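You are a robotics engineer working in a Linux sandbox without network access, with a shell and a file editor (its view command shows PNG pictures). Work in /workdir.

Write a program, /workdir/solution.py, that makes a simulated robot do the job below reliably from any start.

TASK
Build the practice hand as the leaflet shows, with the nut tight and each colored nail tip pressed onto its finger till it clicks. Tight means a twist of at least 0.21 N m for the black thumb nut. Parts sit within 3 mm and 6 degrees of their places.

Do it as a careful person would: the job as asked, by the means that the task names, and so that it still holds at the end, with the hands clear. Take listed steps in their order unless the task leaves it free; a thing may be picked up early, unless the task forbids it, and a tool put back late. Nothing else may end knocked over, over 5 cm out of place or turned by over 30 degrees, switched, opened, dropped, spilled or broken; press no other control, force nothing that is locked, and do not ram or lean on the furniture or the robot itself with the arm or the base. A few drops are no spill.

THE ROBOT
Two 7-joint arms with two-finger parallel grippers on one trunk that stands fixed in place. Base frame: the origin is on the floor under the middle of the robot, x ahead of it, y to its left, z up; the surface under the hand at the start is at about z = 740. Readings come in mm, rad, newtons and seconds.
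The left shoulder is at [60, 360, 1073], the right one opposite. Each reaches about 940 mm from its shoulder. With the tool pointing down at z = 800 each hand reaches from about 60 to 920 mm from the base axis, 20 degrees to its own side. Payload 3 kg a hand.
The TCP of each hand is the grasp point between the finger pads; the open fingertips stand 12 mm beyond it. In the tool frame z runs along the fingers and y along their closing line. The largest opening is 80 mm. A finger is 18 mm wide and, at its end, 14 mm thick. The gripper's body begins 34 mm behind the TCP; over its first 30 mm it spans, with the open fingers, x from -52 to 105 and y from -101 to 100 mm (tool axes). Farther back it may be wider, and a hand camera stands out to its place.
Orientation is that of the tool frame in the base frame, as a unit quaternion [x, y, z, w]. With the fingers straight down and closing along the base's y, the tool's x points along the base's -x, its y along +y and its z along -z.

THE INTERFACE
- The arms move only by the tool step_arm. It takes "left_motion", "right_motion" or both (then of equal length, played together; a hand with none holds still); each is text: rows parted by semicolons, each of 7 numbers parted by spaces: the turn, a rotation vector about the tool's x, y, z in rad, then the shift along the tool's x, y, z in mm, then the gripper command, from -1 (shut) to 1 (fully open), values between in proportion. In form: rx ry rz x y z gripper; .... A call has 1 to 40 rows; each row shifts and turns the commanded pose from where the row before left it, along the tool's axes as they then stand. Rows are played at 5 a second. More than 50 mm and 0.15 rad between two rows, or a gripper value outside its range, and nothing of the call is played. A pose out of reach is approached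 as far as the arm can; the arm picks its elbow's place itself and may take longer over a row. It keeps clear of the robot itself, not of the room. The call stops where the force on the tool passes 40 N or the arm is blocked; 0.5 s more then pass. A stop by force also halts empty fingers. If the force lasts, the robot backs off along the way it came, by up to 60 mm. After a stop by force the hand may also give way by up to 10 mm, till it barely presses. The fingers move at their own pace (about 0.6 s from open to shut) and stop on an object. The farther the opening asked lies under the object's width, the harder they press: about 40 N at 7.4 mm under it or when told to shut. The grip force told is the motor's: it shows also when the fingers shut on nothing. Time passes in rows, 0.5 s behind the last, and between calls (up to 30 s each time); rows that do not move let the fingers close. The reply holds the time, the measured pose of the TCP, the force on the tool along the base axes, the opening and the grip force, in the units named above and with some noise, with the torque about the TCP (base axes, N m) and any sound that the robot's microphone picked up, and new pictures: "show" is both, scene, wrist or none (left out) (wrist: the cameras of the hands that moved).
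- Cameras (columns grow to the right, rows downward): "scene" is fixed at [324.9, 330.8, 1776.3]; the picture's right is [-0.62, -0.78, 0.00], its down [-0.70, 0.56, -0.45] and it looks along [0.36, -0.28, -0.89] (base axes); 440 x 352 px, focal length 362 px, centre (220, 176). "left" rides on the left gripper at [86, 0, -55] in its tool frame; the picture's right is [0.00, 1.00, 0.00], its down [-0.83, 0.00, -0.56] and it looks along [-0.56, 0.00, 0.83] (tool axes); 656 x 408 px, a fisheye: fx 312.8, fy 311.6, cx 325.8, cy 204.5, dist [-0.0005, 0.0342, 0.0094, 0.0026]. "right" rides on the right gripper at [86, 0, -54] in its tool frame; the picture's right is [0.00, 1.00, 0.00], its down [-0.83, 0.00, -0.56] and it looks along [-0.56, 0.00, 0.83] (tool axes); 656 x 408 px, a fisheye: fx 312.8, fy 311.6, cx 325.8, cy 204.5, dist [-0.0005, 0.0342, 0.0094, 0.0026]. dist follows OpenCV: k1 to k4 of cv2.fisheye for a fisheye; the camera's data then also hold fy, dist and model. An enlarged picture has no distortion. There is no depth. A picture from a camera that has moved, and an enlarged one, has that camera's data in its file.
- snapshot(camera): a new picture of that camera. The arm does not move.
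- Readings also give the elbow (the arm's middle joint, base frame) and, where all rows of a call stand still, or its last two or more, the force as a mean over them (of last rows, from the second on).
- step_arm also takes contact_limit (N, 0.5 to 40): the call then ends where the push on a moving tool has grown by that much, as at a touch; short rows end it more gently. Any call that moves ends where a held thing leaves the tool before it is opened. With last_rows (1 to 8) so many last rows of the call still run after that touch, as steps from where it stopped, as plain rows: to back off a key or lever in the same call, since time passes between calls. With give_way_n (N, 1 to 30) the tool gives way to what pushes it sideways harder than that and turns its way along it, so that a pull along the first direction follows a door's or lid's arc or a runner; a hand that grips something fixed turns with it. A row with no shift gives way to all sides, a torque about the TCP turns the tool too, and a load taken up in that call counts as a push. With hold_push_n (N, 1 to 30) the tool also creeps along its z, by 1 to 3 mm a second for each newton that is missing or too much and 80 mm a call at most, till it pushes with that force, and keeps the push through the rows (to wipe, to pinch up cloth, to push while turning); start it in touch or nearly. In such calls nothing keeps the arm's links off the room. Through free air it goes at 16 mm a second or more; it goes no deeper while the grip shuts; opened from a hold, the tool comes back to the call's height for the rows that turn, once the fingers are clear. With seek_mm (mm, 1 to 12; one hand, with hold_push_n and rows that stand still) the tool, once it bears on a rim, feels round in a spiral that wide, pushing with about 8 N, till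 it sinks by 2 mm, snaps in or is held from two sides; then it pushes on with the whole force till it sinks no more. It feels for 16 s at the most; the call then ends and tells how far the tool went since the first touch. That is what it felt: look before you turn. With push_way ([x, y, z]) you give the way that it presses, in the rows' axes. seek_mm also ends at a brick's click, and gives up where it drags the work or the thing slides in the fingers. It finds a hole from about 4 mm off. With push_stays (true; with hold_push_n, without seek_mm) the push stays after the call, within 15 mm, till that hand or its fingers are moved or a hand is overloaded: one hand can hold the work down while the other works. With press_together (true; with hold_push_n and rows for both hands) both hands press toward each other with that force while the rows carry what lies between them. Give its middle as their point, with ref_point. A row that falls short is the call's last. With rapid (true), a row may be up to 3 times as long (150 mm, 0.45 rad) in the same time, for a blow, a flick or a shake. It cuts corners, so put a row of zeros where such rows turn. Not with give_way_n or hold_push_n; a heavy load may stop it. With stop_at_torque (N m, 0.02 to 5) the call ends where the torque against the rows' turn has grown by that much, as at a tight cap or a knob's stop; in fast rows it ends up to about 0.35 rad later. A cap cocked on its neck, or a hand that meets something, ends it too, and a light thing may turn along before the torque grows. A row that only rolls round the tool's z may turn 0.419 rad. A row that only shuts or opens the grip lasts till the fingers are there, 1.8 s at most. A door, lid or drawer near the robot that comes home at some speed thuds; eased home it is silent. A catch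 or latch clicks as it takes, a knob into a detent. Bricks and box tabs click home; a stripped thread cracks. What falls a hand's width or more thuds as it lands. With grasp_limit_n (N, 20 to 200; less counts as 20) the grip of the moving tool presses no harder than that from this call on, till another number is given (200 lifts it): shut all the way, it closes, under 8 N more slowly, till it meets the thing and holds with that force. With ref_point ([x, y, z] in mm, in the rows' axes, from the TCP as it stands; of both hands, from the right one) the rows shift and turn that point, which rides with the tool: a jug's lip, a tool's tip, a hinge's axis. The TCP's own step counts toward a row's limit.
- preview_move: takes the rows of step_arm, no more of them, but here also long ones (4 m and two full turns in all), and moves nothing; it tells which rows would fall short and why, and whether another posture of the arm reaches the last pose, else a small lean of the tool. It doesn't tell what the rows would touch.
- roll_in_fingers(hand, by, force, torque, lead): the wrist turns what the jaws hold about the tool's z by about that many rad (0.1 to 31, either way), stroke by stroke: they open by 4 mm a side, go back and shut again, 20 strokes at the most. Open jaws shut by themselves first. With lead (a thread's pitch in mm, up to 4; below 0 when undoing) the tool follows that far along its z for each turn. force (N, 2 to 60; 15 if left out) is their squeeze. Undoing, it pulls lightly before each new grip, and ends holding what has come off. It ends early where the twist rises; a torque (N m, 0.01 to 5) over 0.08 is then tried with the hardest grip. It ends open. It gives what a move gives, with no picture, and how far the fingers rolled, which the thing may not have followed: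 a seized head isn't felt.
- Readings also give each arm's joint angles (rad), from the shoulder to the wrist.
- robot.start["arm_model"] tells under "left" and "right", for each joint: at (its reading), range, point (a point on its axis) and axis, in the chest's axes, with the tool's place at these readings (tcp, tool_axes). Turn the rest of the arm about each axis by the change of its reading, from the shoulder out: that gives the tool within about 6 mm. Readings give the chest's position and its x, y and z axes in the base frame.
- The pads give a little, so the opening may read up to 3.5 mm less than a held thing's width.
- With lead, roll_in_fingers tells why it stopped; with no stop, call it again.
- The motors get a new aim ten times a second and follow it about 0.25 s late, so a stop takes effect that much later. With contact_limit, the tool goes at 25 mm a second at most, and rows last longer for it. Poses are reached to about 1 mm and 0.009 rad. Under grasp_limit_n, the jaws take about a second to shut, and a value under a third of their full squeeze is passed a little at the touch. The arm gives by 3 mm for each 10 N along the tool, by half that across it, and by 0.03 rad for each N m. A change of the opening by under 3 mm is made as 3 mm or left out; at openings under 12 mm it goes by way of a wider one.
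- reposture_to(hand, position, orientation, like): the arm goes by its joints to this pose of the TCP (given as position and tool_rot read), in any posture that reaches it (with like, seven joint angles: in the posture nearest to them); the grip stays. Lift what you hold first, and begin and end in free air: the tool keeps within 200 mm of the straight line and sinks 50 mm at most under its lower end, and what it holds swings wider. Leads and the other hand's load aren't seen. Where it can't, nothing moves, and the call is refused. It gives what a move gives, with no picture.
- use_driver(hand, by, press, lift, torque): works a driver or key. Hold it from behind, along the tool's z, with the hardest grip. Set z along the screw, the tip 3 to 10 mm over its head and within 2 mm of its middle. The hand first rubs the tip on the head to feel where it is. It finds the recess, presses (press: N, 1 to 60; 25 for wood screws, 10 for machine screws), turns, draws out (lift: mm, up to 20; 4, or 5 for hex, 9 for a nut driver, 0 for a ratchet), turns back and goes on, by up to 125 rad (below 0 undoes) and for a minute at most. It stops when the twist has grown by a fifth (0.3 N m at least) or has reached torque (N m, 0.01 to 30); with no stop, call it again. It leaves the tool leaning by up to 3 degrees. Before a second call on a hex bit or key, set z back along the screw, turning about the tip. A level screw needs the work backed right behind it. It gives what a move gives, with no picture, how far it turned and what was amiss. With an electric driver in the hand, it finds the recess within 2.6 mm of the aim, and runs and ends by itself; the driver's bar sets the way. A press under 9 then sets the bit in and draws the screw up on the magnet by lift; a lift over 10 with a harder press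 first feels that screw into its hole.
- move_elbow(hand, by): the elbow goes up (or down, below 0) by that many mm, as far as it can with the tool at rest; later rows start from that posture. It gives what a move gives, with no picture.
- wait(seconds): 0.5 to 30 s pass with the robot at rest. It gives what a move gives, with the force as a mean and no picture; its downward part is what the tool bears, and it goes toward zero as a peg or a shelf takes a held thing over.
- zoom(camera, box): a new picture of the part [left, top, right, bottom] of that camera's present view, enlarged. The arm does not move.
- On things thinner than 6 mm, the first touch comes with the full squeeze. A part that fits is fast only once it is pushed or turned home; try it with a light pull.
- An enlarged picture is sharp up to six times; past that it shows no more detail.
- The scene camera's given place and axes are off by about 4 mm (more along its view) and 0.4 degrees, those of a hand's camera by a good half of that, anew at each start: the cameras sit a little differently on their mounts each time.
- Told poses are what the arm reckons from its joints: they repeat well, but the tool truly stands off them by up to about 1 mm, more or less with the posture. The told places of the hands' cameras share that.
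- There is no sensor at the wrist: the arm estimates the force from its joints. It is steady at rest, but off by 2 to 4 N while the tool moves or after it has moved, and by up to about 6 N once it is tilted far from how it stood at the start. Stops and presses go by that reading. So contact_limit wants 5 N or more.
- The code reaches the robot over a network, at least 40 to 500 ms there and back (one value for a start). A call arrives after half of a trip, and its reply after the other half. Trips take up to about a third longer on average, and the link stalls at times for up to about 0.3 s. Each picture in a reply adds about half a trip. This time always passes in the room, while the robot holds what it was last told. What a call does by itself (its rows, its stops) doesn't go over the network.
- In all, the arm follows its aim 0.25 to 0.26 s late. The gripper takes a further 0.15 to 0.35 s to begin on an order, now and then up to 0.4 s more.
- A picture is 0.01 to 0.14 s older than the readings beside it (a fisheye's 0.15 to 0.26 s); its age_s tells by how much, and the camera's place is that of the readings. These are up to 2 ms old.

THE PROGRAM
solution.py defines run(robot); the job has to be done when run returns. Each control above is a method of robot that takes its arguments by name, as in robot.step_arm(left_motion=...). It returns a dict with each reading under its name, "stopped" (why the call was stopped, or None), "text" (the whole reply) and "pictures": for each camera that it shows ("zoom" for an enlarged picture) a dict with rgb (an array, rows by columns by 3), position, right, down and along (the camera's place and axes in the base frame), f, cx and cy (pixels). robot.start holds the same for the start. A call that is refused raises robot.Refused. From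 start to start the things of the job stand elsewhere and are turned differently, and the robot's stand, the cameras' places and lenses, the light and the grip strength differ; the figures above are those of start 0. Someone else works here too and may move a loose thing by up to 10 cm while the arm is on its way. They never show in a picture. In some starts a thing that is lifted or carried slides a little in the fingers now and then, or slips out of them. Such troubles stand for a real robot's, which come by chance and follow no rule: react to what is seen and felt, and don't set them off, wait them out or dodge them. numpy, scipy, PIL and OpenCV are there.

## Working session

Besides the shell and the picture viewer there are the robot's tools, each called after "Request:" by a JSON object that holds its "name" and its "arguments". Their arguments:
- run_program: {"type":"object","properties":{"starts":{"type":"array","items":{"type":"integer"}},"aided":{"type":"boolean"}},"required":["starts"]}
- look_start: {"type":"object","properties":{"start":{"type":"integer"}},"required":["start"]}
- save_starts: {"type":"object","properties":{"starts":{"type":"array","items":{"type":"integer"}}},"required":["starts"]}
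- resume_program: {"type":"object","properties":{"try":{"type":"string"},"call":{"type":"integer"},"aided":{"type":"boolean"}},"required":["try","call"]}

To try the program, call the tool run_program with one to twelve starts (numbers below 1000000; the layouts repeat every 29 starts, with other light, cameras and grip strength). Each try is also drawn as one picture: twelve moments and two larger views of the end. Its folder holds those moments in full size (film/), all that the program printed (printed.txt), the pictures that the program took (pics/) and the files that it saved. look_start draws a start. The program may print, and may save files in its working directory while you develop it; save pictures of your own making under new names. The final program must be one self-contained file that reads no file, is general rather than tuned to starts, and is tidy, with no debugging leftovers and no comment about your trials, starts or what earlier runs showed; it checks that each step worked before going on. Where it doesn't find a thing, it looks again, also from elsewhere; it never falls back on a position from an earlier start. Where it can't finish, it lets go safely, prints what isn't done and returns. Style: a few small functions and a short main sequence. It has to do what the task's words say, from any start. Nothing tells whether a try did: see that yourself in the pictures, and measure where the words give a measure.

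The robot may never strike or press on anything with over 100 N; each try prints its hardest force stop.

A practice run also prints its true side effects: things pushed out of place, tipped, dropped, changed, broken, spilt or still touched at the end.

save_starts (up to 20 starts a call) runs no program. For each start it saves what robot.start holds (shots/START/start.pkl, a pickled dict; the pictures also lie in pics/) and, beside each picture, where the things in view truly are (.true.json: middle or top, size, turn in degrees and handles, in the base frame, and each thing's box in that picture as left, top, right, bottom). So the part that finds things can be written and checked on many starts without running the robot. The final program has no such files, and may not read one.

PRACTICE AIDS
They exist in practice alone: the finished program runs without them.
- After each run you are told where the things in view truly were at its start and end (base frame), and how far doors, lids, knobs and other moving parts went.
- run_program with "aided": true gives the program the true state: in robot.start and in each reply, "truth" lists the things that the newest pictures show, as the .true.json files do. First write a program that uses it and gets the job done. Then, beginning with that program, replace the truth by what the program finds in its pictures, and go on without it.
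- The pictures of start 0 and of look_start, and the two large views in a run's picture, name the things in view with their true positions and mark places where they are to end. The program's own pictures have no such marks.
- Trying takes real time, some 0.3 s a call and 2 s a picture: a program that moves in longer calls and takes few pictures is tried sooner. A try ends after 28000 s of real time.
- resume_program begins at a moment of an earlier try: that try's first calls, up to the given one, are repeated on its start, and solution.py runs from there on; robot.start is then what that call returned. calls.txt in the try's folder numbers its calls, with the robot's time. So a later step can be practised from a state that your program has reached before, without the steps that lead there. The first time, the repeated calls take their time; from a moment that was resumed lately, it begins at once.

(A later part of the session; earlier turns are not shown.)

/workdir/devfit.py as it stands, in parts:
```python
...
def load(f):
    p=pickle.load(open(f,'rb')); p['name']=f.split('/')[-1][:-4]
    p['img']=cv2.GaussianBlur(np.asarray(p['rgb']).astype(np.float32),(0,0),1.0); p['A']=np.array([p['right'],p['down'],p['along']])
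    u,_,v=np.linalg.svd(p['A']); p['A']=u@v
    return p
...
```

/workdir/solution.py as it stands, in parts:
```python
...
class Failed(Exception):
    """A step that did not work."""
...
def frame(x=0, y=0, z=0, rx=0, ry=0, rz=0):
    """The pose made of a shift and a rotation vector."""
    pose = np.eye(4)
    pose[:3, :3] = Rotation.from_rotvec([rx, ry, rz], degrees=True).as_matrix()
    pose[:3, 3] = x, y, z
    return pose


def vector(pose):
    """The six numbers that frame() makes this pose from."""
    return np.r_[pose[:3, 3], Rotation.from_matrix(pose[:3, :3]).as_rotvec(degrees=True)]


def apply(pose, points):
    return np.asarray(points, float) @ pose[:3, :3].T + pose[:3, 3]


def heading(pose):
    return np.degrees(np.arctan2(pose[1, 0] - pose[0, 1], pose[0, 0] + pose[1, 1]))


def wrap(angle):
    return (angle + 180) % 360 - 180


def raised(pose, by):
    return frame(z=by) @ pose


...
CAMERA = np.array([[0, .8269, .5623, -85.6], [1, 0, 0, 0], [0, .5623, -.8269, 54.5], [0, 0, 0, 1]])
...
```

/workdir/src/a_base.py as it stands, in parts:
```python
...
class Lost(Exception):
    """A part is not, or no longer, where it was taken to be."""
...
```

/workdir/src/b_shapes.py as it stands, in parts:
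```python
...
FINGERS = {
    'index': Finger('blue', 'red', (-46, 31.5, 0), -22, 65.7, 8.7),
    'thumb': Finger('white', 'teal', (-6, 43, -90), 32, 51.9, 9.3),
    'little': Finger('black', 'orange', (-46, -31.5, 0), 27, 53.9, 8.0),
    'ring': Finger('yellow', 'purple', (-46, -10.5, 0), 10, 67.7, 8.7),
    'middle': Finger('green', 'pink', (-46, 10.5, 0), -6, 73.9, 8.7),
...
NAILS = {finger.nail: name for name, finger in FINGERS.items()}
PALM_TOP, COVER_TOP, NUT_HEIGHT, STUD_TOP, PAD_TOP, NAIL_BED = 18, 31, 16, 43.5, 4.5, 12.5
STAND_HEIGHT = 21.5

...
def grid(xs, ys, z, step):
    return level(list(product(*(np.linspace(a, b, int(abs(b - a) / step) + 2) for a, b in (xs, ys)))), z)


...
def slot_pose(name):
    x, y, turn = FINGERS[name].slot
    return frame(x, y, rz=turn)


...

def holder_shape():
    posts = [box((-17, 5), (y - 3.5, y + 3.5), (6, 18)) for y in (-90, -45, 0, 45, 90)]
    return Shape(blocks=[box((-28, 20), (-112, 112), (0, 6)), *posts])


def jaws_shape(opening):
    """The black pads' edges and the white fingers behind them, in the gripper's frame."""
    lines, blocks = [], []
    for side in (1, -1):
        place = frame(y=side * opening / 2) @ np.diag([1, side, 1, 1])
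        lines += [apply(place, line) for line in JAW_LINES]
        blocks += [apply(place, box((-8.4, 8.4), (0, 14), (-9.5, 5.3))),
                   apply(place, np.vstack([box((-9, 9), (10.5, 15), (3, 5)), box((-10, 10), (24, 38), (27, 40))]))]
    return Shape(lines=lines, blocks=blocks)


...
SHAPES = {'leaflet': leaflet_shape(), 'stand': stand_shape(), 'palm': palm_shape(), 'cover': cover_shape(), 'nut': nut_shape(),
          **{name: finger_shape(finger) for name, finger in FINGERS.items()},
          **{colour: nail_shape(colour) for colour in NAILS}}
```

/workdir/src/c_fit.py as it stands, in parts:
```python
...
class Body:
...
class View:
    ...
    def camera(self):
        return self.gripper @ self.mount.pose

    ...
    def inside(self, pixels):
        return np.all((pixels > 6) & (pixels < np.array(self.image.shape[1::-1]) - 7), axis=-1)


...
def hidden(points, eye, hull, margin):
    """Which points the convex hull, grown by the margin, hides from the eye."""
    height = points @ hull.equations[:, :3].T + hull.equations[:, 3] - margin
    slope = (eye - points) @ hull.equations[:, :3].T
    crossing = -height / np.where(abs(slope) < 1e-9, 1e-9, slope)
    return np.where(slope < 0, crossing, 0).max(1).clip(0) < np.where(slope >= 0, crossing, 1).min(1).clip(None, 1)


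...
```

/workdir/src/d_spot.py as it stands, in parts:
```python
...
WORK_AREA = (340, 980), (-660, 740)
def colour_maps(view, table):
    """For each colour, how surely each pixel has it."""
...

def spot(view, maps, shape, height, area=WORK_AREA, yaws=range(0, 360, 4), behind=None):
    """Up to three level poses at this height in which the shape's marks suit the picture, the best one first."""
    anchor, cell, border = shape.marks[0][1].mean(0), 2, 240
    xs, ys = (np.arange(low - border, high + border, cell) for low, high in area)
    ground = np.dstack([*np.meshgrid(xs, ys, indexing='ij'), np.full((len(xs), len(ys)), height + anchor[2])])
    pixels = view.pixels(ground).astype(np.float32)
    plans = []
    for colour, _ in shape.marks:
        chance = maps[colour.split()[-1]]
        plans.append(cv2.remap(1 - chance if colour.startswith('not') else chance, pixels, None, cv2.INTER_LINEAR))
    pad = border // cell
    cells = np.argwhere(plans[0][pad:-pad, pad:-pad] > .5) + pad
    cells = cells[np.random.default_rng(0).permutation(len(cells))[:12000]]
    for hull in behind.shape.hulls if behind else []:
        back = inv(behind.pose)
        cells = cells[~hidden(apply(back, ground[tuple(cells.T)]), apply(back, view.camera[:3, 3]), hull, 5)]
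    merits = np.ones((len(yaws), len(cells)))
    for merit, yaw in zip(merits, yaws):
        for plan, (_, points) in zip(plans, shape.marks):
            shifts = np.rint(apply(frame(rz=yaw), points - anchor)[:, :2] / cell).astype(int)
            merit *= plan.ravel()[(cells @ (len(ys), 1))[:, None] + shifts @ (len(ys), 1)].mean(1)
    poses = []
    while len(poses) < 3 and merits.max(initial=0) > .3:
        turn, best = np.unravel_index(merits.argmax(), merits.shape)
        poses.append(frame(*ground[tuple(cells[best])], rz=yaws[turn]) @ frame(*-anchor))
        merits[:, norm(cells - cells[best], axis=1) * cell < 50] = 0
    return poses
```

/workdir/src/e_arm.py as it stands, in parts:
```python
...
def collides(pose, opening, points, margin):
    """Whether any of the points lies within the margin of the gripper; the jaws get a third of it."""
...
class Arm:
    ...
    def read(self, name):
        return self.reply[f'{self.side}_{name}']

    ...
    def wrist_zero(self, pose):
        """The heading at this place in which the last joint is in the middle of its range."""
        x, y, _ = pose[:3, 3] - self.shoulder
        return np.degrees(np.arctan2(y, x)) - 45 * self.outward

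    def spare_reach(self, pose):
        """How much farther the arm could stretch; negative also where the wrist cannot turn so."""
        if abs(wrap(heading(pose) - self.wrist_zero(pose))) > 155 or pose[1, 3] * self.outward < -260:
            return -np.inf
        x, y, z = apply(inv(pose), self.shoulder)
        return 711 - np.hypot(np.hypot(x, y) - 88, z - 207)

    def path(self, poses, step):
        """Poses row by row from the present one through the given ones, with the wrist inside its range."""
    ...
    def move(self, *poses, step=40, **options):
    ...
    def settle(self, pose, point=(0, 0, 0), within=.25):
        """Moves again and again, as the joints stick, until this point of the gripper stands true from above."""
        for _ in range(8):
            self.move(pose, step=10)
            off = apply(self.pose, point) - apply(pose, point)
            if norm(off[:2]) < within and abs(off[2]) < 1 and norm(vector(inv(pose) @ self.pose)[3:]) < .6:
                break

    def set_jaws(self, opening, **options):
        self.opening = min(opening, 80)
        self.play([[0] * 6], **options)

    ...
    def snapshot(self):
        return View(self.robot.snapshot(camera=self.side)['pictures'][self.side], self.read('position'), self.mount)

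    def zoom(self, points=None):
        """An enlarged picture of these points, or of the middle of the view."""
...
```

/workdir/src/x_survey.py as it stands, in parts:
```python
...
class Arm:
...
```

View /workdir/v/m.png

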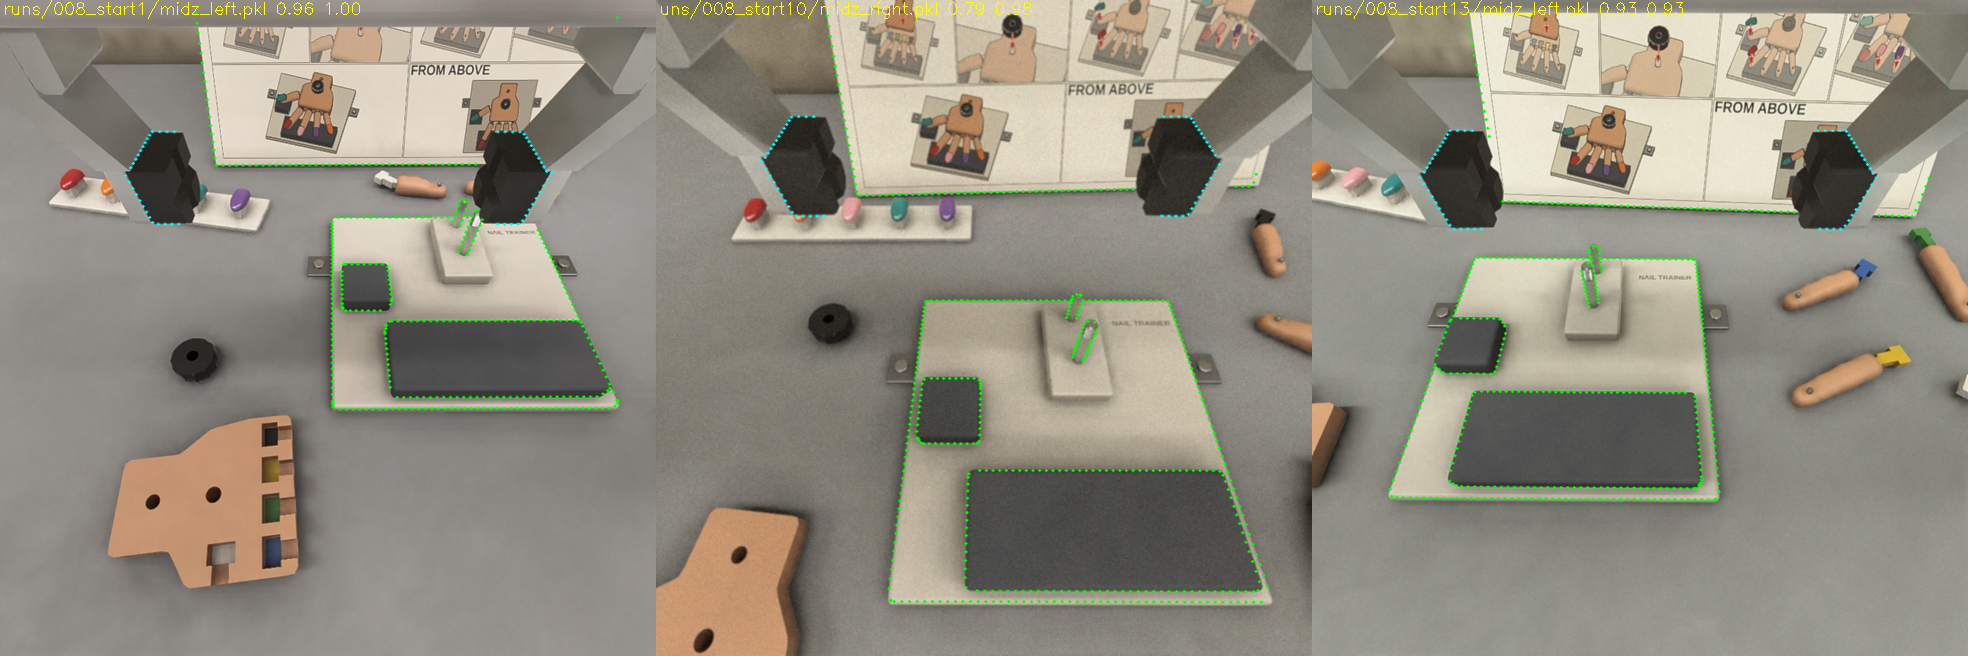

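```bash
cd /workdir && python3 - <<'E'
s=open('src/b_shapes.py').read()
a=s.index("def holder_shape"); b=s.index("def jaws_shape")
s=s[:a]+s[b:]
s=s.replace("STAND_HEIGHT = 21.5","STAND_HEIGHT, POST_HEIGHT = 21, 18")
open('src/b_shapes.py','w').write(s)
s=open('src/d_spot.py').read()
s=s[:s.index("def spot(")]+'''def in_sight(view, points, bodies, margin):
    """Which of the points none of the bodies hides or holds."""
    seen = view.inside(view.pixels(points))
    for body in bodies:
        for hull in body.shape.hulls:
            back = inv(body.pose)
            seen[seen] = ~hidden(apply(back, points[seen]), apply(back, view.camera[:3, 3]), hull, margin)
    return seen


def spot(view, maps, shape, height, bodies, area=WORK_AREA, yaws=range(0, 360, 4)):
    """Up to three (merit, level pose at this height) in which the shape's marks suit the picture, the best first."""
    anchor, cell, pad = shape.marks[0][1].mean(0), 2, 120
    xs, ys = (np.arange(low - pad * cell, high + pad * cell, cell) for low, high in area)
    ground = np.dstack([*np.meshgrid(xs, ys, indexing='ij'), np.full((len(xs), len(ys)), height + anchor[2])])
    pixels = view.pixels(ground).astype(np.float32)
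    plans = []
    for colour, _ in shape.marks:
        chance = maps[colour.split()[-1]]
        plans.append(cv2.remap(1 - chance if colour.startswith('not') else chance, pixels, None, cv2.INTER_LINEAR))
    cells = np.random.default_rng(0).permutation(np.argwhere(plans[0][pad:-pad, pad:-pad] > .5) + pad)
    cells = cells[in_sight(view, ground[tuple(cells.T)], bodies, 0)][:12000]
    merits = np.ones((len(yaws), len(cells)))
    for merit, yaw in zip(merits, yaws):
        for plan, (_, points) in zip(plans, shape.marks):
            shifts = np.rint(apply(frame(rz=yaw), points - anchor)[:, :2] / cell).astype(int)
            merit *= plan.ravel()[(cells @ (len(ys), 1))[:, None] + shifts @ (len(ys), 1)].mean(1)
    found = []
    while len(found) < 3 and merits.max(initial=0) > .3:
        turn, best = np.unravel_index(merits.argmax(), merits.shape)
        found.append((merits.max(), frame(*ground[tuple(cells[best])], rz=yaws[turn]) @ frame(*-anchor)))
        merits[:, norm(cells - cells[best], axis=1) * cell < 50] = 0
    return found
'''
open('src/d_spot.py','w').write(s)
E
cat > src/f_bench.py <<'E'


# ---------------------------------------------------------------- the bench: what lies where, and getting about

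PARTS = ['palm', *FINGERS, 'cover', 'nut', *NAILS]
TRAVEL_HEIGHT = 100


def centre(body):
    return apply(body.pose, body.shape.middle)


def outline(body):
    return apply(body.pose, body.shape.cloud)


def around(point, radius):
    return [(max(low, at - radius), min(high, at + radius)) for at, (low, high) in zip(point, WORK_AREA)]


def best_fit(view, shape, poses, doubt, others):
    """The body that suits the picture best when fitted from each of these poses, or None."""
    bodies = [Body(shape, pose, doubt) for pose in poses]
    for body in bodies:
        locate(view, [body, *others])
    return max(bodies, key=lambda body: body.support, default=None)


class Bench:
    def __init__(self, robot):
        self.arms = [Arm(robot, 'left'), Arm(robot, 'right')]
        self.table = 740
        self.placed = {}                  # the leaflet, the stand and the parts built in so far
        self.guesses = {}                 # where each loose part may lie, the likeliest pose first
        self.clutter = np.zeros((0, 3))   # points just over the table where something lies

    def known(self):
        """The things in place, as bodies that a fit leaves where they are."""
        return [Body(body.shape, body.pose) for body in self.placed.values()]

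    def clear(self, arm, pose, opening, points, margin=6):
        return arm.spare_reach(pose) >= 0 and not collides(pose, opening, points, margin)

    def travel(self, arm, goal):
        """Takes the gripper over everything to the goal, and turns it well away from the leaflet."""
        for other in self.arms:
            if other is not arm:
                self.park(other)
        up, over = (raised(pose, max(0, self.table + TRAVEL_HEIGHT - pose[2, 3])) for pose in (arm.pose, goal))
        leaflet = outline(self.placed['leaflet']) if 'leaflet' in self.placed else np.zeros((0, 3))
        for back in (0, 50, 100, 150):
            route = [up, frame(-back) @ up, frame(-back) @ over, over]
            if not any(collides(pose, 80, leaflet, 5) for pose in arm.path(route, 20)):
                break
        if not arm.move(*route, goal):
            raise Lost(f'the {arm.side} arm was stopped on its way')

    def park(self, arm, shift=(0, 0)):
        home = frame(460 + shift[0], (420 + shift[1]) * arm.outward, self.table + 350)
        if norm(arm.pose[:3, 3] - home[:3, 3]) > 20:
            up = raised(arm.pose, max(0, self.table + 150 - arm.pose[2, 3]))
            arm.move(up, frame(min(0, 660 - up[0, 3])) @ up, home, step=48)

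    def note_clutter(self, view, maps, area, bodies):
        points = grid(*area, self.table + 9, 3)
        points = points[in_sight(view, points, bodies, 3)]
        column, row = view.pixels(points).round().astype(int).T
        low, high = np.transpose(area)
        outside = np.any((self.clutter[:, :2] < low) | (self.clutter[:, :2] > high), axis=1)
        self.clutter = np.vstack([self.clutter[outside], points[maps['table'][row, column] < .2]])

    def survey(self, shift=(0, 0)):
        """Looks over the table with both hands' cameras."""
        for arm in self.arms:
            self.park(arm, shift)
        views = [arm.snapshot() for arm in self.arms]
        looks = [(view, colour_maps(view, self.table), arm.jaws()) for view, arm in zip(views, self.arms)]
        for name, height, yaws, doubt in (('leaflet', 0, range(-36, 37, 3), (4, 15, .1, .1, .3, 2)),
                                          ('stand', STAND_HEIGHT, range(0, 360, 4), (5, 7, 1, .01, .01, 2))):
            if name not in self.placed:
                fits = [best_fit(view, SHAPES[name], [pose], doubt, [jaws]) for view, maps, jaws in looks
                        for _, pose in spot(view, maps, SHAPES[name], self.table + height, self.known(), yaws=yaws)]
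                best = max(fits, key=lambda body: body.support, default=None)
                if best is None or best.support < .7:
                    return False
                self.placed[name] = best
        for name in set(PARTS) - set(self.placed):
            height = self.table + POST_HEIGHT * (name in NAILS)
            found = [hit for view, maps, jaws in looks for hit in spot(view, maps, SHAPES[name], height, [jaws, *self.known()])]
            self.guesses[name] = [pose for _, pose in sorted(found, key=lambda hit: -hit[0])]
        for (view, maps, jaws), side in zip(looks, ((0, WORK_AREA[1][1]), (WORK_AREA[1][0], 0))):
            self.note_clutter(view, maps, (WORK_AREA[0], side), [jaws, *self.known()])
        return True

    def calibrate(self, arm):
        """Finds how the camera sits on the gripper, from the jaws and from the stand seen from two sides."""
        stand, scenes = self.placed['stand'], []
        arm.mount.pose = CAMERA
        for yaw, opening in ((0, 80), (-120 * arm.outward, 40)):
            arm.opening = opening
            self.travel(arm, frame(*apply(stand.pose, (-40, 10, 120)), rz=yaw))
            view, jaws = arm.zoom(), arm.jaws()
            seen = Body(jaws.shape, view.gripper, (2.5, 2.5, 2.5, 0, 0, 0))
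            locate(view, [seen])
            arm.mount.pose = inv(seen.pose) @ view.camera
            jaws.pose, stand.doubt = view.gripper, (3, 3, 2, .01, .01, 1)
            locate(view, [stand, jaws])
            scenes.append((view, [stand, jaws]))
        arm.mount.doubt = (3, 3, 3, .25, .25, .25)
        for _ in range(2):
            fit(scenes, {stand: stand.pose, arm.mount: CAMERA})
        self.table = stand.pose[2, 3] - STAND_HEIGHT
        return min(stand.support, seen.support) > .6

    def vantage(self, point):
        """An arm and a pose from which its camera looks down on the point."""
        arm = min(self.arms, key=lambda arm: norm(point[:2] - arm.shoulder[:2]))
        pose = frame(point[0] - 25, point[1], self.table + 150)
        way = (point - arm.shoulder) * (1, 1, 0) / norm((point - arm.shoulder)[:2])
        for back in range(0, 200, 15):
            if self.clear(arm, frame(*-back * way) @ pose, 80, outline(self.placed['leaflet']), 20):
                break
        return arm, frame(*-back * way) @ pose

    def inspect(self, name, guess):
        """Looks for the part from near by, round where it was thought to be."""
        shape = SHAPES[name]
        arm, pose = self.vantage(apply(guess, shape.middle))
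        arm.opening = 80
        self.travel(arm, pose)
        view, area = arm.snapshot(), around(apply(guess, shape.middle), 130)
        maps, others = colour_maps(view, self.table), [arm.jaws(), *self.known()]
        height = self.table + POST_HEIGHT * (name in NAILS)
        for _, pose in spot(view, maps, shape, height, others, area)[:2]:
            turns = range(0, 360, 30) if name in NAILS else [0]
            starts = [pose @ frame(*shape.middle, rz=turn) @ frame(*-shape.middle) for turn in turns]
            near = arm.zoom(apply(pose, shape.cloud))
            part = best_fit(near, shape, starts, (2, 2, .5, .01, .01, 8 if name in NAILS else 3), others)
            if part.support > .6:
                self.note_clutter(view, maps, area, [part, *others])
                return part
        return None

    def find(self, name):
        for shift in (None, (0, 0), (110, -130), (-60, -60)):
            if shift is not None:
                self.survey(shift)
            while self.guesses[name]:
                part = self.inspect(name, self.guesses[name].pop(0))
                if part:
                    self.guesses[name].insert(0, part.pose)
                    return part
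        raise Failed('it is nowhere to be seen')
E
cat > src/g_pick.py <<'E'


# ---------------------------------------------------------------- picking parts up

@dataclass
class Handling:
    width: float   # where the jaws take it
    at: tuple      # x and z of the TCP in the part's frame
    yaws: tuple    # of the gripper, the better one first
    entry: float   # how high over its seat it meets the pins or its slot
    hover: float   # from how high over its seat the camera sees both


HANDLING = {
    'palm': Handling(50, (33, 17), (180, 0), STUD_TOP, STUD_TOP + 10),
    'cover': Handling(50, (33, TIP + .8), (180, 0), STUD_TOP - PALM_TOP, STUD_TOP - PALM_TOP + 10),
    'nut': Handling(32, (0, TIP + 2.5), tuple(range(0, 360, 20)), STUD_TOP - COVER_TOP, 40),
    **{name: Handling(17.4, (-at, TIP + 1.5), (180, 0) if name == 'thumb' else (180,), 6.5, 16)
       for name, at in (('index', 30), ('thumb', 20), ('little', 25), ('ring', 48), ('middle', 53))},
    **{colour: Handling(16, (-3, TIP - 1.5), (0, 180), 5, 28) for colour in NAILS},
}
JAW_PLAY = 14


def seat(bench, name):
    """Where the part is to end."""
    if name in NAILS:
        finger = NAILS[name]
        return bench.placed[finger].pose @ frame(FINGERS[finger].peg, 0, NAIL_BED)
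    if name in FINGERS:
        return bench.placed['palm'].pose @ slot_pose(name) @ frame(z=PAD_TOP, rz=FINGERS[name].splay)
    return bench.placed['stand'].pose @ frame(z={'palm': 0, 'cover': PALM_TOP, 'nut': COVER_TOP}[name])


def obstacles(bench, part):
    """Points on all that the gripper must not touch when it takes this part."""
    free = bench.clutter[norm(bench.clutter[:, None, :2] - outline(part)[::9, :2], axis=2).min(1) > 7]
    return np.vstack([free, raised_points(free, -6), *map(outline, bench.placed.values())])


def raised_points(points, by):
    return points + (0, 0, by)


def direct_grips(bench, name, pose, points):
    """(cost, arm, grip) for each way to take the part from this pose straight to its seat; grip is in its frame."""
    how, goal = HANDLING[name], seat(bench, name)
    leaflet = outline(bench.placed['leaflet'])
    for arm, yaw, pitch in product(bench.arms, how.yaws, (0,) if name == 'nut' else range(-15, 16, 3)):
        grip = frame(how.at[0], 0, how.at[1], rz=yaw) @ frame(ry=pitch)
        end = nut_pose(arm, goal) @ frame(rz=-yaw) @ grip if name == 'nut' else goal @ grip
        spare = min(arm.spare_reach(pose @ grip), arm.spare_reach(end))
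        if spare >= 0 and not collides(pose @ grip, how.width + JAW_PLAY, points, 6) \
                and not collides(end, how.width, leaflet, 6) and lowest_clear(bench, name, end):
            awkward = abs(wrap(heading(pose @ grip))) / 40 if name == 'nut' else 8 * how.yaws.index(yaw)
            yield abs(pitch) + awkward + max(0, 30 - spare) / 6, arm, grip


def lowest_clear(bench, name, end):
    stud = apply(bench.placed['stand'].pose, [(0, 0, STUD_TOP)])
    return name == 'nut' or not collides(end, 200, stud, 2)


def nut_pose(arm, pose):
    """The same place, turned so that the wrist has room both ways."""
    return frame(*pose[:3, 3], rz=arm.wrist_zero(pose) + 45 * arm.outward)


def grasp(bench, arm, name, part, grip):
    """Takes the part after a last look at it, and lifts it a little."""
    how = HANDLING[name]
    arm.opening = how.width + JAW_PLAY
    bench.travel(arm, raised(part.pose @ grip, 45))
    before, part.doubt = part.pose, (1.5, 1.5, .5, .01, .01, 2)
    locate(arm.zoom(outline(part)), [part, arm.jaws(), *bench.known()])
    if part.support < .55 or norm(centre(part) - apply(before, part.shape.middle)) > 6:
        raise Lost('it has been moved')
    goal = part.pose @ grip
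    arm.move(raised(goal, 22), step=15)
    arm.settle(raised(goal, 20), within=.5)
    arm.move(goal, step=5, contact_limit=9)
    if arm.pose[2, 3] > goal[2, 3] + 2.5:
        raise Lost('something is in the way of the jaws')
    arm.settle(goal, within=.6)
    held = inv(arm.pose) @ part.pose
    arm.set_jaws(0)
    if abs(arm.read('width') - how.width + 1.5) > 4:
        raise Lost('the jaws did not get it')
    arm.held = frame(y=-apply(held, grip[:3, 3])[1]) @ held
    arm.move(raised(arm.pose, 8), step=3)


def pick(bench, name):
    part = bench.find(name)
    ways = list(direct_grips(bench, name, part.pose, obstacles(bench, part)))
    if not ways:
        raise Failed('no way to take it')
    _, arm, grip = min(ways, key=lambda way: way[0])
    grasp(bench, arm, name, part, grip)
    return arm
E
cat > src/h_build.py <<'E'


# ---------------------------------------------------------------- building

def base_of(name):
    return NAILS.get(name) or ('palm' if name in FINGERS else 'stand')


def goal_for(bench, arm, name):
    """Where the gripper has to be for the part in its jaws to sit in its seat."""
    place = seat(bench, name)
    if name == 'nut':
        place = place @ frame(rz=heading(nut_pose(arm, place) @ arm.held) - heading(place))
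    return place @ inv(arm.held)


def line_up(bench, arm, name):
    """Holds the part over its seat and measures both in one picture."""
    how, base = HANDLING[name], bench.placed[base_of(name)]
    hover = raised(goal_for(bench, arm, name), how.hover)
    if norm(arm.pose[:2, 3] - hover[:2, 3]) > 10:
        bench.travel(arm, hover)
    else:
        arm.move(hover, step=10)
    part = Body(SHAPES[name], arm.pose @ arm.held, (1, .5, .5, .5, 2, .7))
    base.doubt = (.7, .7, .5, .1, .1, .5) if name not in NAILS else (1, 1.5, .5, 1, .3, 1.5)
    wanted = [outline(part), apply(seat(bench, name), part.shape.cloud)]
    view = arm.zoom(np.vstack(wanted) if name in NAILS else None)
    others = [Body(body.shape, body.pose) for body in bench.placed.values() if body is not base]
    part.pose = view.gripper @ arm.held
    locate(view, [part, base, arm.jaws(), *others])
    arm.held = inv(view.gripper) @ part.pose
    return goal_for(bench, arm, name)


def mating_point(name):
    return apply(frame(rz=-FINGERS[name].splay), (11, 0, 8)) if name in FINGERS else np.zeros(3)


def lower(bench, arm, name, depth):
    """Lowers the part onto its pins or into its slot, to this depth under the entry; tells how far it got."""
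    how = HANDLING[name]
    goal = line_up(bench, arm, name)
    arm.move(raised(goal, how.entry + 3), step=6)
    arm.settle(raised(goal, how.entry + 2), apply(arm.held, mating_point(name)))
    arm.move(raised(goal, how.entry - depth), step=2, contact_limit=7)
    return goal, how.entry - (arm.pose[2, 3] - goal[2, 3])


def let_go(arm, name):
    arm.held = None
    arm.set_jaws(HANDLING[name].width + 4)
    arm.move(raised(arm.pose, 12), step=4)
    arm.move(raised(arm.pose, 25), step=15)


def check(bench, arm, name):
    """Measures the part where it has been left, and tells how far it is off its seat."""
    part = Body(SHAPES[name], seat(bench, name), (1, 1, 1.5, 2, 2, 2))
    arm.opening = 60
    arm.move(raised(arm.pose, 10))
    locate(arm.zoom(outline(part)), [part, arm.jaws(), *bench.known()])
    return part, vector(inv(seat(bench, name)) @ part.pose)
E
cat > src/x_hooks.py <<'E'


# ======== dev hooks
import pickle, time, traceback
np.set_printoptions(precision=2,suppress=True,linewidth=220)
_LOG=open('log.txt','a'); _N=[0,0]; _TAG=['']
def log(*a): print('[%d]'%_N[1],*a,file=_LOG,flush=True)
def _name(b): return next((k for k,s in SHAPES.items() if s is b.shape),'jaws' if b.shape.lines else 'mount')
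_locate=locate
def locate(view,bodies):
    before=[b.pose for b in bodies]; _locate(view,bodies)
    if not hasattr(view,'n'):
        _N[0]+=1; view.n=_N[0]; view.fits=[]; p=view.picture
        cv2.imwrite('v%03d.png'%view.n,np.asarray(p['rgb'])[:,:,::-1])
    view.fits.append([(_name(b),p0,b.pose,b.doubt,b.support,abs(b.shape.lines[0][0,1])*2-19.2 if _name(b)=='jaws' else 0) for b,p0 in zip(bodies,before)])
    pickle.dump(dict(pic={k:v for k,v in view.picture.items() if k!='rgb'},gripper=view.gripper,mount=view.mount.pose,fits=view.fits,tag=_TAG[0]),open('v%03d.pkl'%view.n,'wb'))
    if len(view.fits)<3 :
      for b,p0 in zip(bodies,before):
        if any(b.doubt): log('  fit v%d'%view.n,_name(b),'moved',vector(inv(p0)@b.pose),'at',vector(b.pose),'sup %.2f'%b.support)
class Spy:
    def __init__(s,r): s.r=r; s.start=r.start; s.Refused=r.Refused
    def __getattr__(s,k):
        def f(**kw):
            out=getattr(s.r,k)(**kw); _N[1]+=1
            h='left' if 'left_motion' in kw or kw.get('hand')=='left' else 'right'
            if k in('step_arm','roll_in_fingers'):
                extra={a:b for a,b in out.items() if a in('sound','sounds','heard')}
                opt={a:b for a,b in kw.items() if 'motion' not in a}
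                if out['stopped'] or opt or extra or 'sound' in out['text'] or 'heard' in out['text']: log('   ',k,h,opt,'t',out['time_s'],out[h+'_position'],'F',out[h+'_force'],'w',out[h+'_width'],'STOP',out['stopped'],extra)
                s.last=out
            with open('texts.txt','a') as t: print('[%d]'%_N[1],k,{a:str(b)[:60] for a,b in kw.items()},'\n',out.get('text','') if k!='zoom' else '',file=t)
            return out
        return f
def dump(bench,tag):
    pickle.dump(dict(table=bench.table,placed={k:b.pose for k,b in bench.placed.items()},guesses=bench.guesses,clutter=bench.clutter,arms=[(a.mount.pose,a.opening,a.held) for a in bench.arms]),open('state_%s.pkl'%tag,'wb')); log('STATE',tag)
def restore(bench,f):
    s=pickle.load(open(f,'rb')); bench.table=s['table']; bench.placed={k:Body(SHAPES[k],p) for k,p in s['placed'].items()}; bench.guesses=s['guesses']; bench.clutter=s['clutter']
    for a,(m,o,h) in zip(bench.arms,s['arms']): a.mount.pose=m; a.opening=o; a.held=h
E
cat > src/y_exp.py <<'E'
def run(robot):
    robot=Spy(robot); bench=Bench(robot)
    log('survey',bench.survey())
    for arm in bench.arms[::-1]: log('cal',bench.calibrate(arm),vector(inv(CAMERA)@arm.mount.pose),vector(bench.placed['stand'].pose),bench.placed['stand'].support)
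    dump(bench,'cal')
    for name in PARTS[:7]:
        _TAG[0]=name
        try:
            arm=pick(bench,name); log(name,'held',arm.side,vector(arm.held),arm.read('width'))
            for k in range(3):
                goal,depth=lower(bench,arm,name,HANDLING[name].entry); log(name,'depth',depth,'held',vector(arm.held))
                if depth>HANDLING[name].entry-2: break
            let_go(arm,name); part,off=check(bench,arm,name); log(name,'OFF',off,part.support); bench.placed[name]=part; dump(bench,name)
        except (Lost,Failed) as e:
            log('EXC',traceback.format_exc()); return
    arm=pick(bench,'nut'); goal,depth=lower(bench,arm,'nut',10); log('nut depth',depth); dump(bench,'nuton')
E
cat > mk.sh <<'E'
#!/bin/bash
# mk.sh [extra files]: build solution.py
cat src/[a-w]_*.py "$@" > solution.py; python3 -c "import ast;ast.parse(open('solution.py').read())"
E
chmod +x mk.sh; rm src/x_survey.py; ./mk.sh src/x_hooks.py src/y_exp.py; python3 -m pyflakes solution.py 2>&1 | head
```

```text
python3.13: No module named pyflakes
```

Request:
{"name": "run_program", "arguments": {"starts": [5]}}

```text
start 5: the program ran to its end; ended at 41 s after 16 calls; force stops 0; side effects: none; picture: runs/009_start5/film.png
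truly, at the start (base frame, mm): practice hand palm middle [611.0, 450.0, 749.0], turned -86.0 degrees; practice hand cover middle [557.0, 304.0, 746.0], turned -53.0 degrees; practice thumb middle [762.0, -287.0, 749.0], turned -4.0 degrees; practice index finger middle [435.0, -386.0, 749.0], turned 62.0 degrees; practice middle finger middle [620.0, -292.0, 749.0], turned -5.0 degrees; practice ring finger middle [739.0, -181.0, 749.0], turned 135.0 degrees; practice little finger middle [677.0, -528.0, 749.0], turned -25.0 degrees; black thumb nut middle [483.0, 182.0, 748.0], turned 15.0 degrees; teal nail tip middle [790.0, 167.0, 762.0], turned -89.0 degrees; red nail tip middle [788.0, 302.0, 762.0], turned -89.0 degrees; pink nail tip middle [789.0, 212.0, 762.0], turned -89.0 degrees; purple nail tip middle [790.0, 122.0, 762.0], turned -89.0 degrees; orange nail tip middle [789.0, 257.0, 762.0], turned -89.0 degrees; nail tip holder middle [791.0, 212.0, 751.0], turned -89.0 degrees
truly, at the end (base frame, mm): practice hand palm middle [611.0, 450.0, 749.0], turned -86.0 degrees; practice hand cover middle [557.0, 304.0, 746.0], turned -53.0 degrees; practice thumb middle [762.0, -287.0, 749.0], turned -4.0 degrees; practice index finger middle [435.0, -386.0, 749.0], turned 62.0 degrees; practice middle finger middle [620.0, -292.0, 749.0], turned -5.0 degrees; practice ring finger middle [739.0, -181.0, 749.0], turned 135.0 degrees; practice little finger middle [677.0, -528.0, 749.0], turned -25.0 degrees; black thumb nut middle [483.0, 182.0, 748.0], turned 15.0 degrees; teal nail tip middle [790.0, 167.0, 762.0], turned -89.0 degrees; red nail tip middle [788.0, 302.0, 762.0], turned -89.0 degrees; pink nail tip middle [789.0, 212.0, 762.0],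 turned -89.0 degrees; purple nail tip middle [790.0, 122.0, 762.0], turned -89.0 degrees; orange nail tip middle [789.0, 257.0, 762.0], turned -89.0 degrees; nail tip holder middle [791.0, 212.0, 751.0], turned -89.0 degrees
```

```bash
cd /workdir && ls && ls runs/009_start5 && cat runs/009_start5/log.txt | tail -60
```

```text
calL.pkl
calL2.pkl
dev.py
devfit.py
exp1.py
fing.pkl
fing2.pkl
fit_cover.py
fit_fing.py
fit_fing2.py
fit_jaw.py
fit_nail.py
fit_palm.py
fit_stand.py
lay.py
lib0.py
mk.sh
mont.py
nail.pkl
pics
pk.py
pos8.pkl
runs
shots
solution.py
src
stand.pkl
start0
t1.py
t2.py
t3.py
t4.py
t5.py
tools.py
v
calls.txt
film
film.png
log.txt
pics
printed.txt
solution.py
state_cal.pkl
texts.txt
v001.pkl
v001.png
v002.pkl
v002.png
v003.pkl
v003.png
v004.pkl
v004.png
v005.pkl
v005.png
v006.pkl
v006.png
v007.pkl
v007.png
[4]   fit v1 leaflet moved [ -2.19 -19.4    0.28  -0.05   7.66  -1.22] at [ 857.87 -171.6   740.28    0.35    7.65   -7.21] sup 0.58
[4]   fit v1 leaflet moved [-20.62  89.86   2.49   0.68   1.99   6.86] at [ 853.17 -245.65  742.49    0.03    2.15   42.86] sup 0.57
[4]   fit v2 leaflet moved [-4.28 -5.96  0.04  0.78  0.36 -0.97] at [873.2  -22.02 740.04   0.8    0.31  -6.97] sup 1.00
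[4]   fit v2 leaflet moved [ -8.38 -66.63   1.09  -1.34  -2.44  -0.86] at [889.47 101.69 741.09  -1.53  -2.33  -9.85] sup 0.55
[4] survey True
[6]   fit v3 jaws moved [-0.35  2.17  0.6  -0.    0.    0.  ] at [650.93 -22.43 877.3   -0.06  -0.31   0.39] sup 0.81
[6]   fit v3 stand moved [-0.26 -5.4   0.6  -0.    0.01  0.06] at [691.42 -40.15 758.77  -0.01  -0.     0.07] sup 0.75
[8]   fit v4 jaws moved [ 0.21  0.03 -0.15 -0.    0.    0.  ] at [651.77 -29.93 878.85  -0.13   0.44 119.99] sup 0.91
[8]   fit v4 stand moved [-0.16  0.8   0.9  -0.    0.01  0.07] at [691.26 -39.34 759.68  -0.02   0.     0.14] sup 0.85
[8] cal True [-1.93 -0.15  0.47  0.04 -0.04  0.25] [691.04 -39.85 759.28  -0.02   0.03  -0.12] 0.7432432432432432
[11]   fit v5 jaws moved [-4.96  1.79  2.02  0.    0.   -0.  ] at [647.03 -27.35 880.13   0.45  -0.04   0.25] sup 0.95
[11]   fit v5 stand moved [ 0.04 -1.19  1.11 -0.    0.    0.19] at [691.08 -41.04 760.39  -0.02   0.03   0.08] sup 0.75
[13]   fit v6 jaws moved [ 0.22  0.   -0.14  0.    0.   -0.  ] at [ 651.5   -30.49  879.86   -0.28   -0.06 -119.57] sup 0.88
[13]   fit v6 stand moved [-0.35  0.16  0.64  0.    0.01  0.13] at [690.72 -40.88 761.03  -0.02   0.04   0.21] sup 0.90
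[13] cal True [-2.1   2.83  4.29 -0.02  0.13 -0.09] [690.84 -40.87 760.83  -0.02   0.06   0.34] 0.838909541511772
[13] STATE cal
[16]   fit v7 palm moved [-0.15 -1.32  0.36 -0.   -0.   -3.76] at [607.88 450.01 740.19  -0.    -0.     4.24] sup 0.99
[16] EXC Traceback (most recent call last):
  File "solution.py", line 962, in run
    arm=pick(bench,name); log(name,'held',arm.side,vector(arm.held),arm.read('width'))
  File "solution.py", line 849, in pick
    raise Failed('no way to take it')
<run_path>.Failed: no way to take it
```

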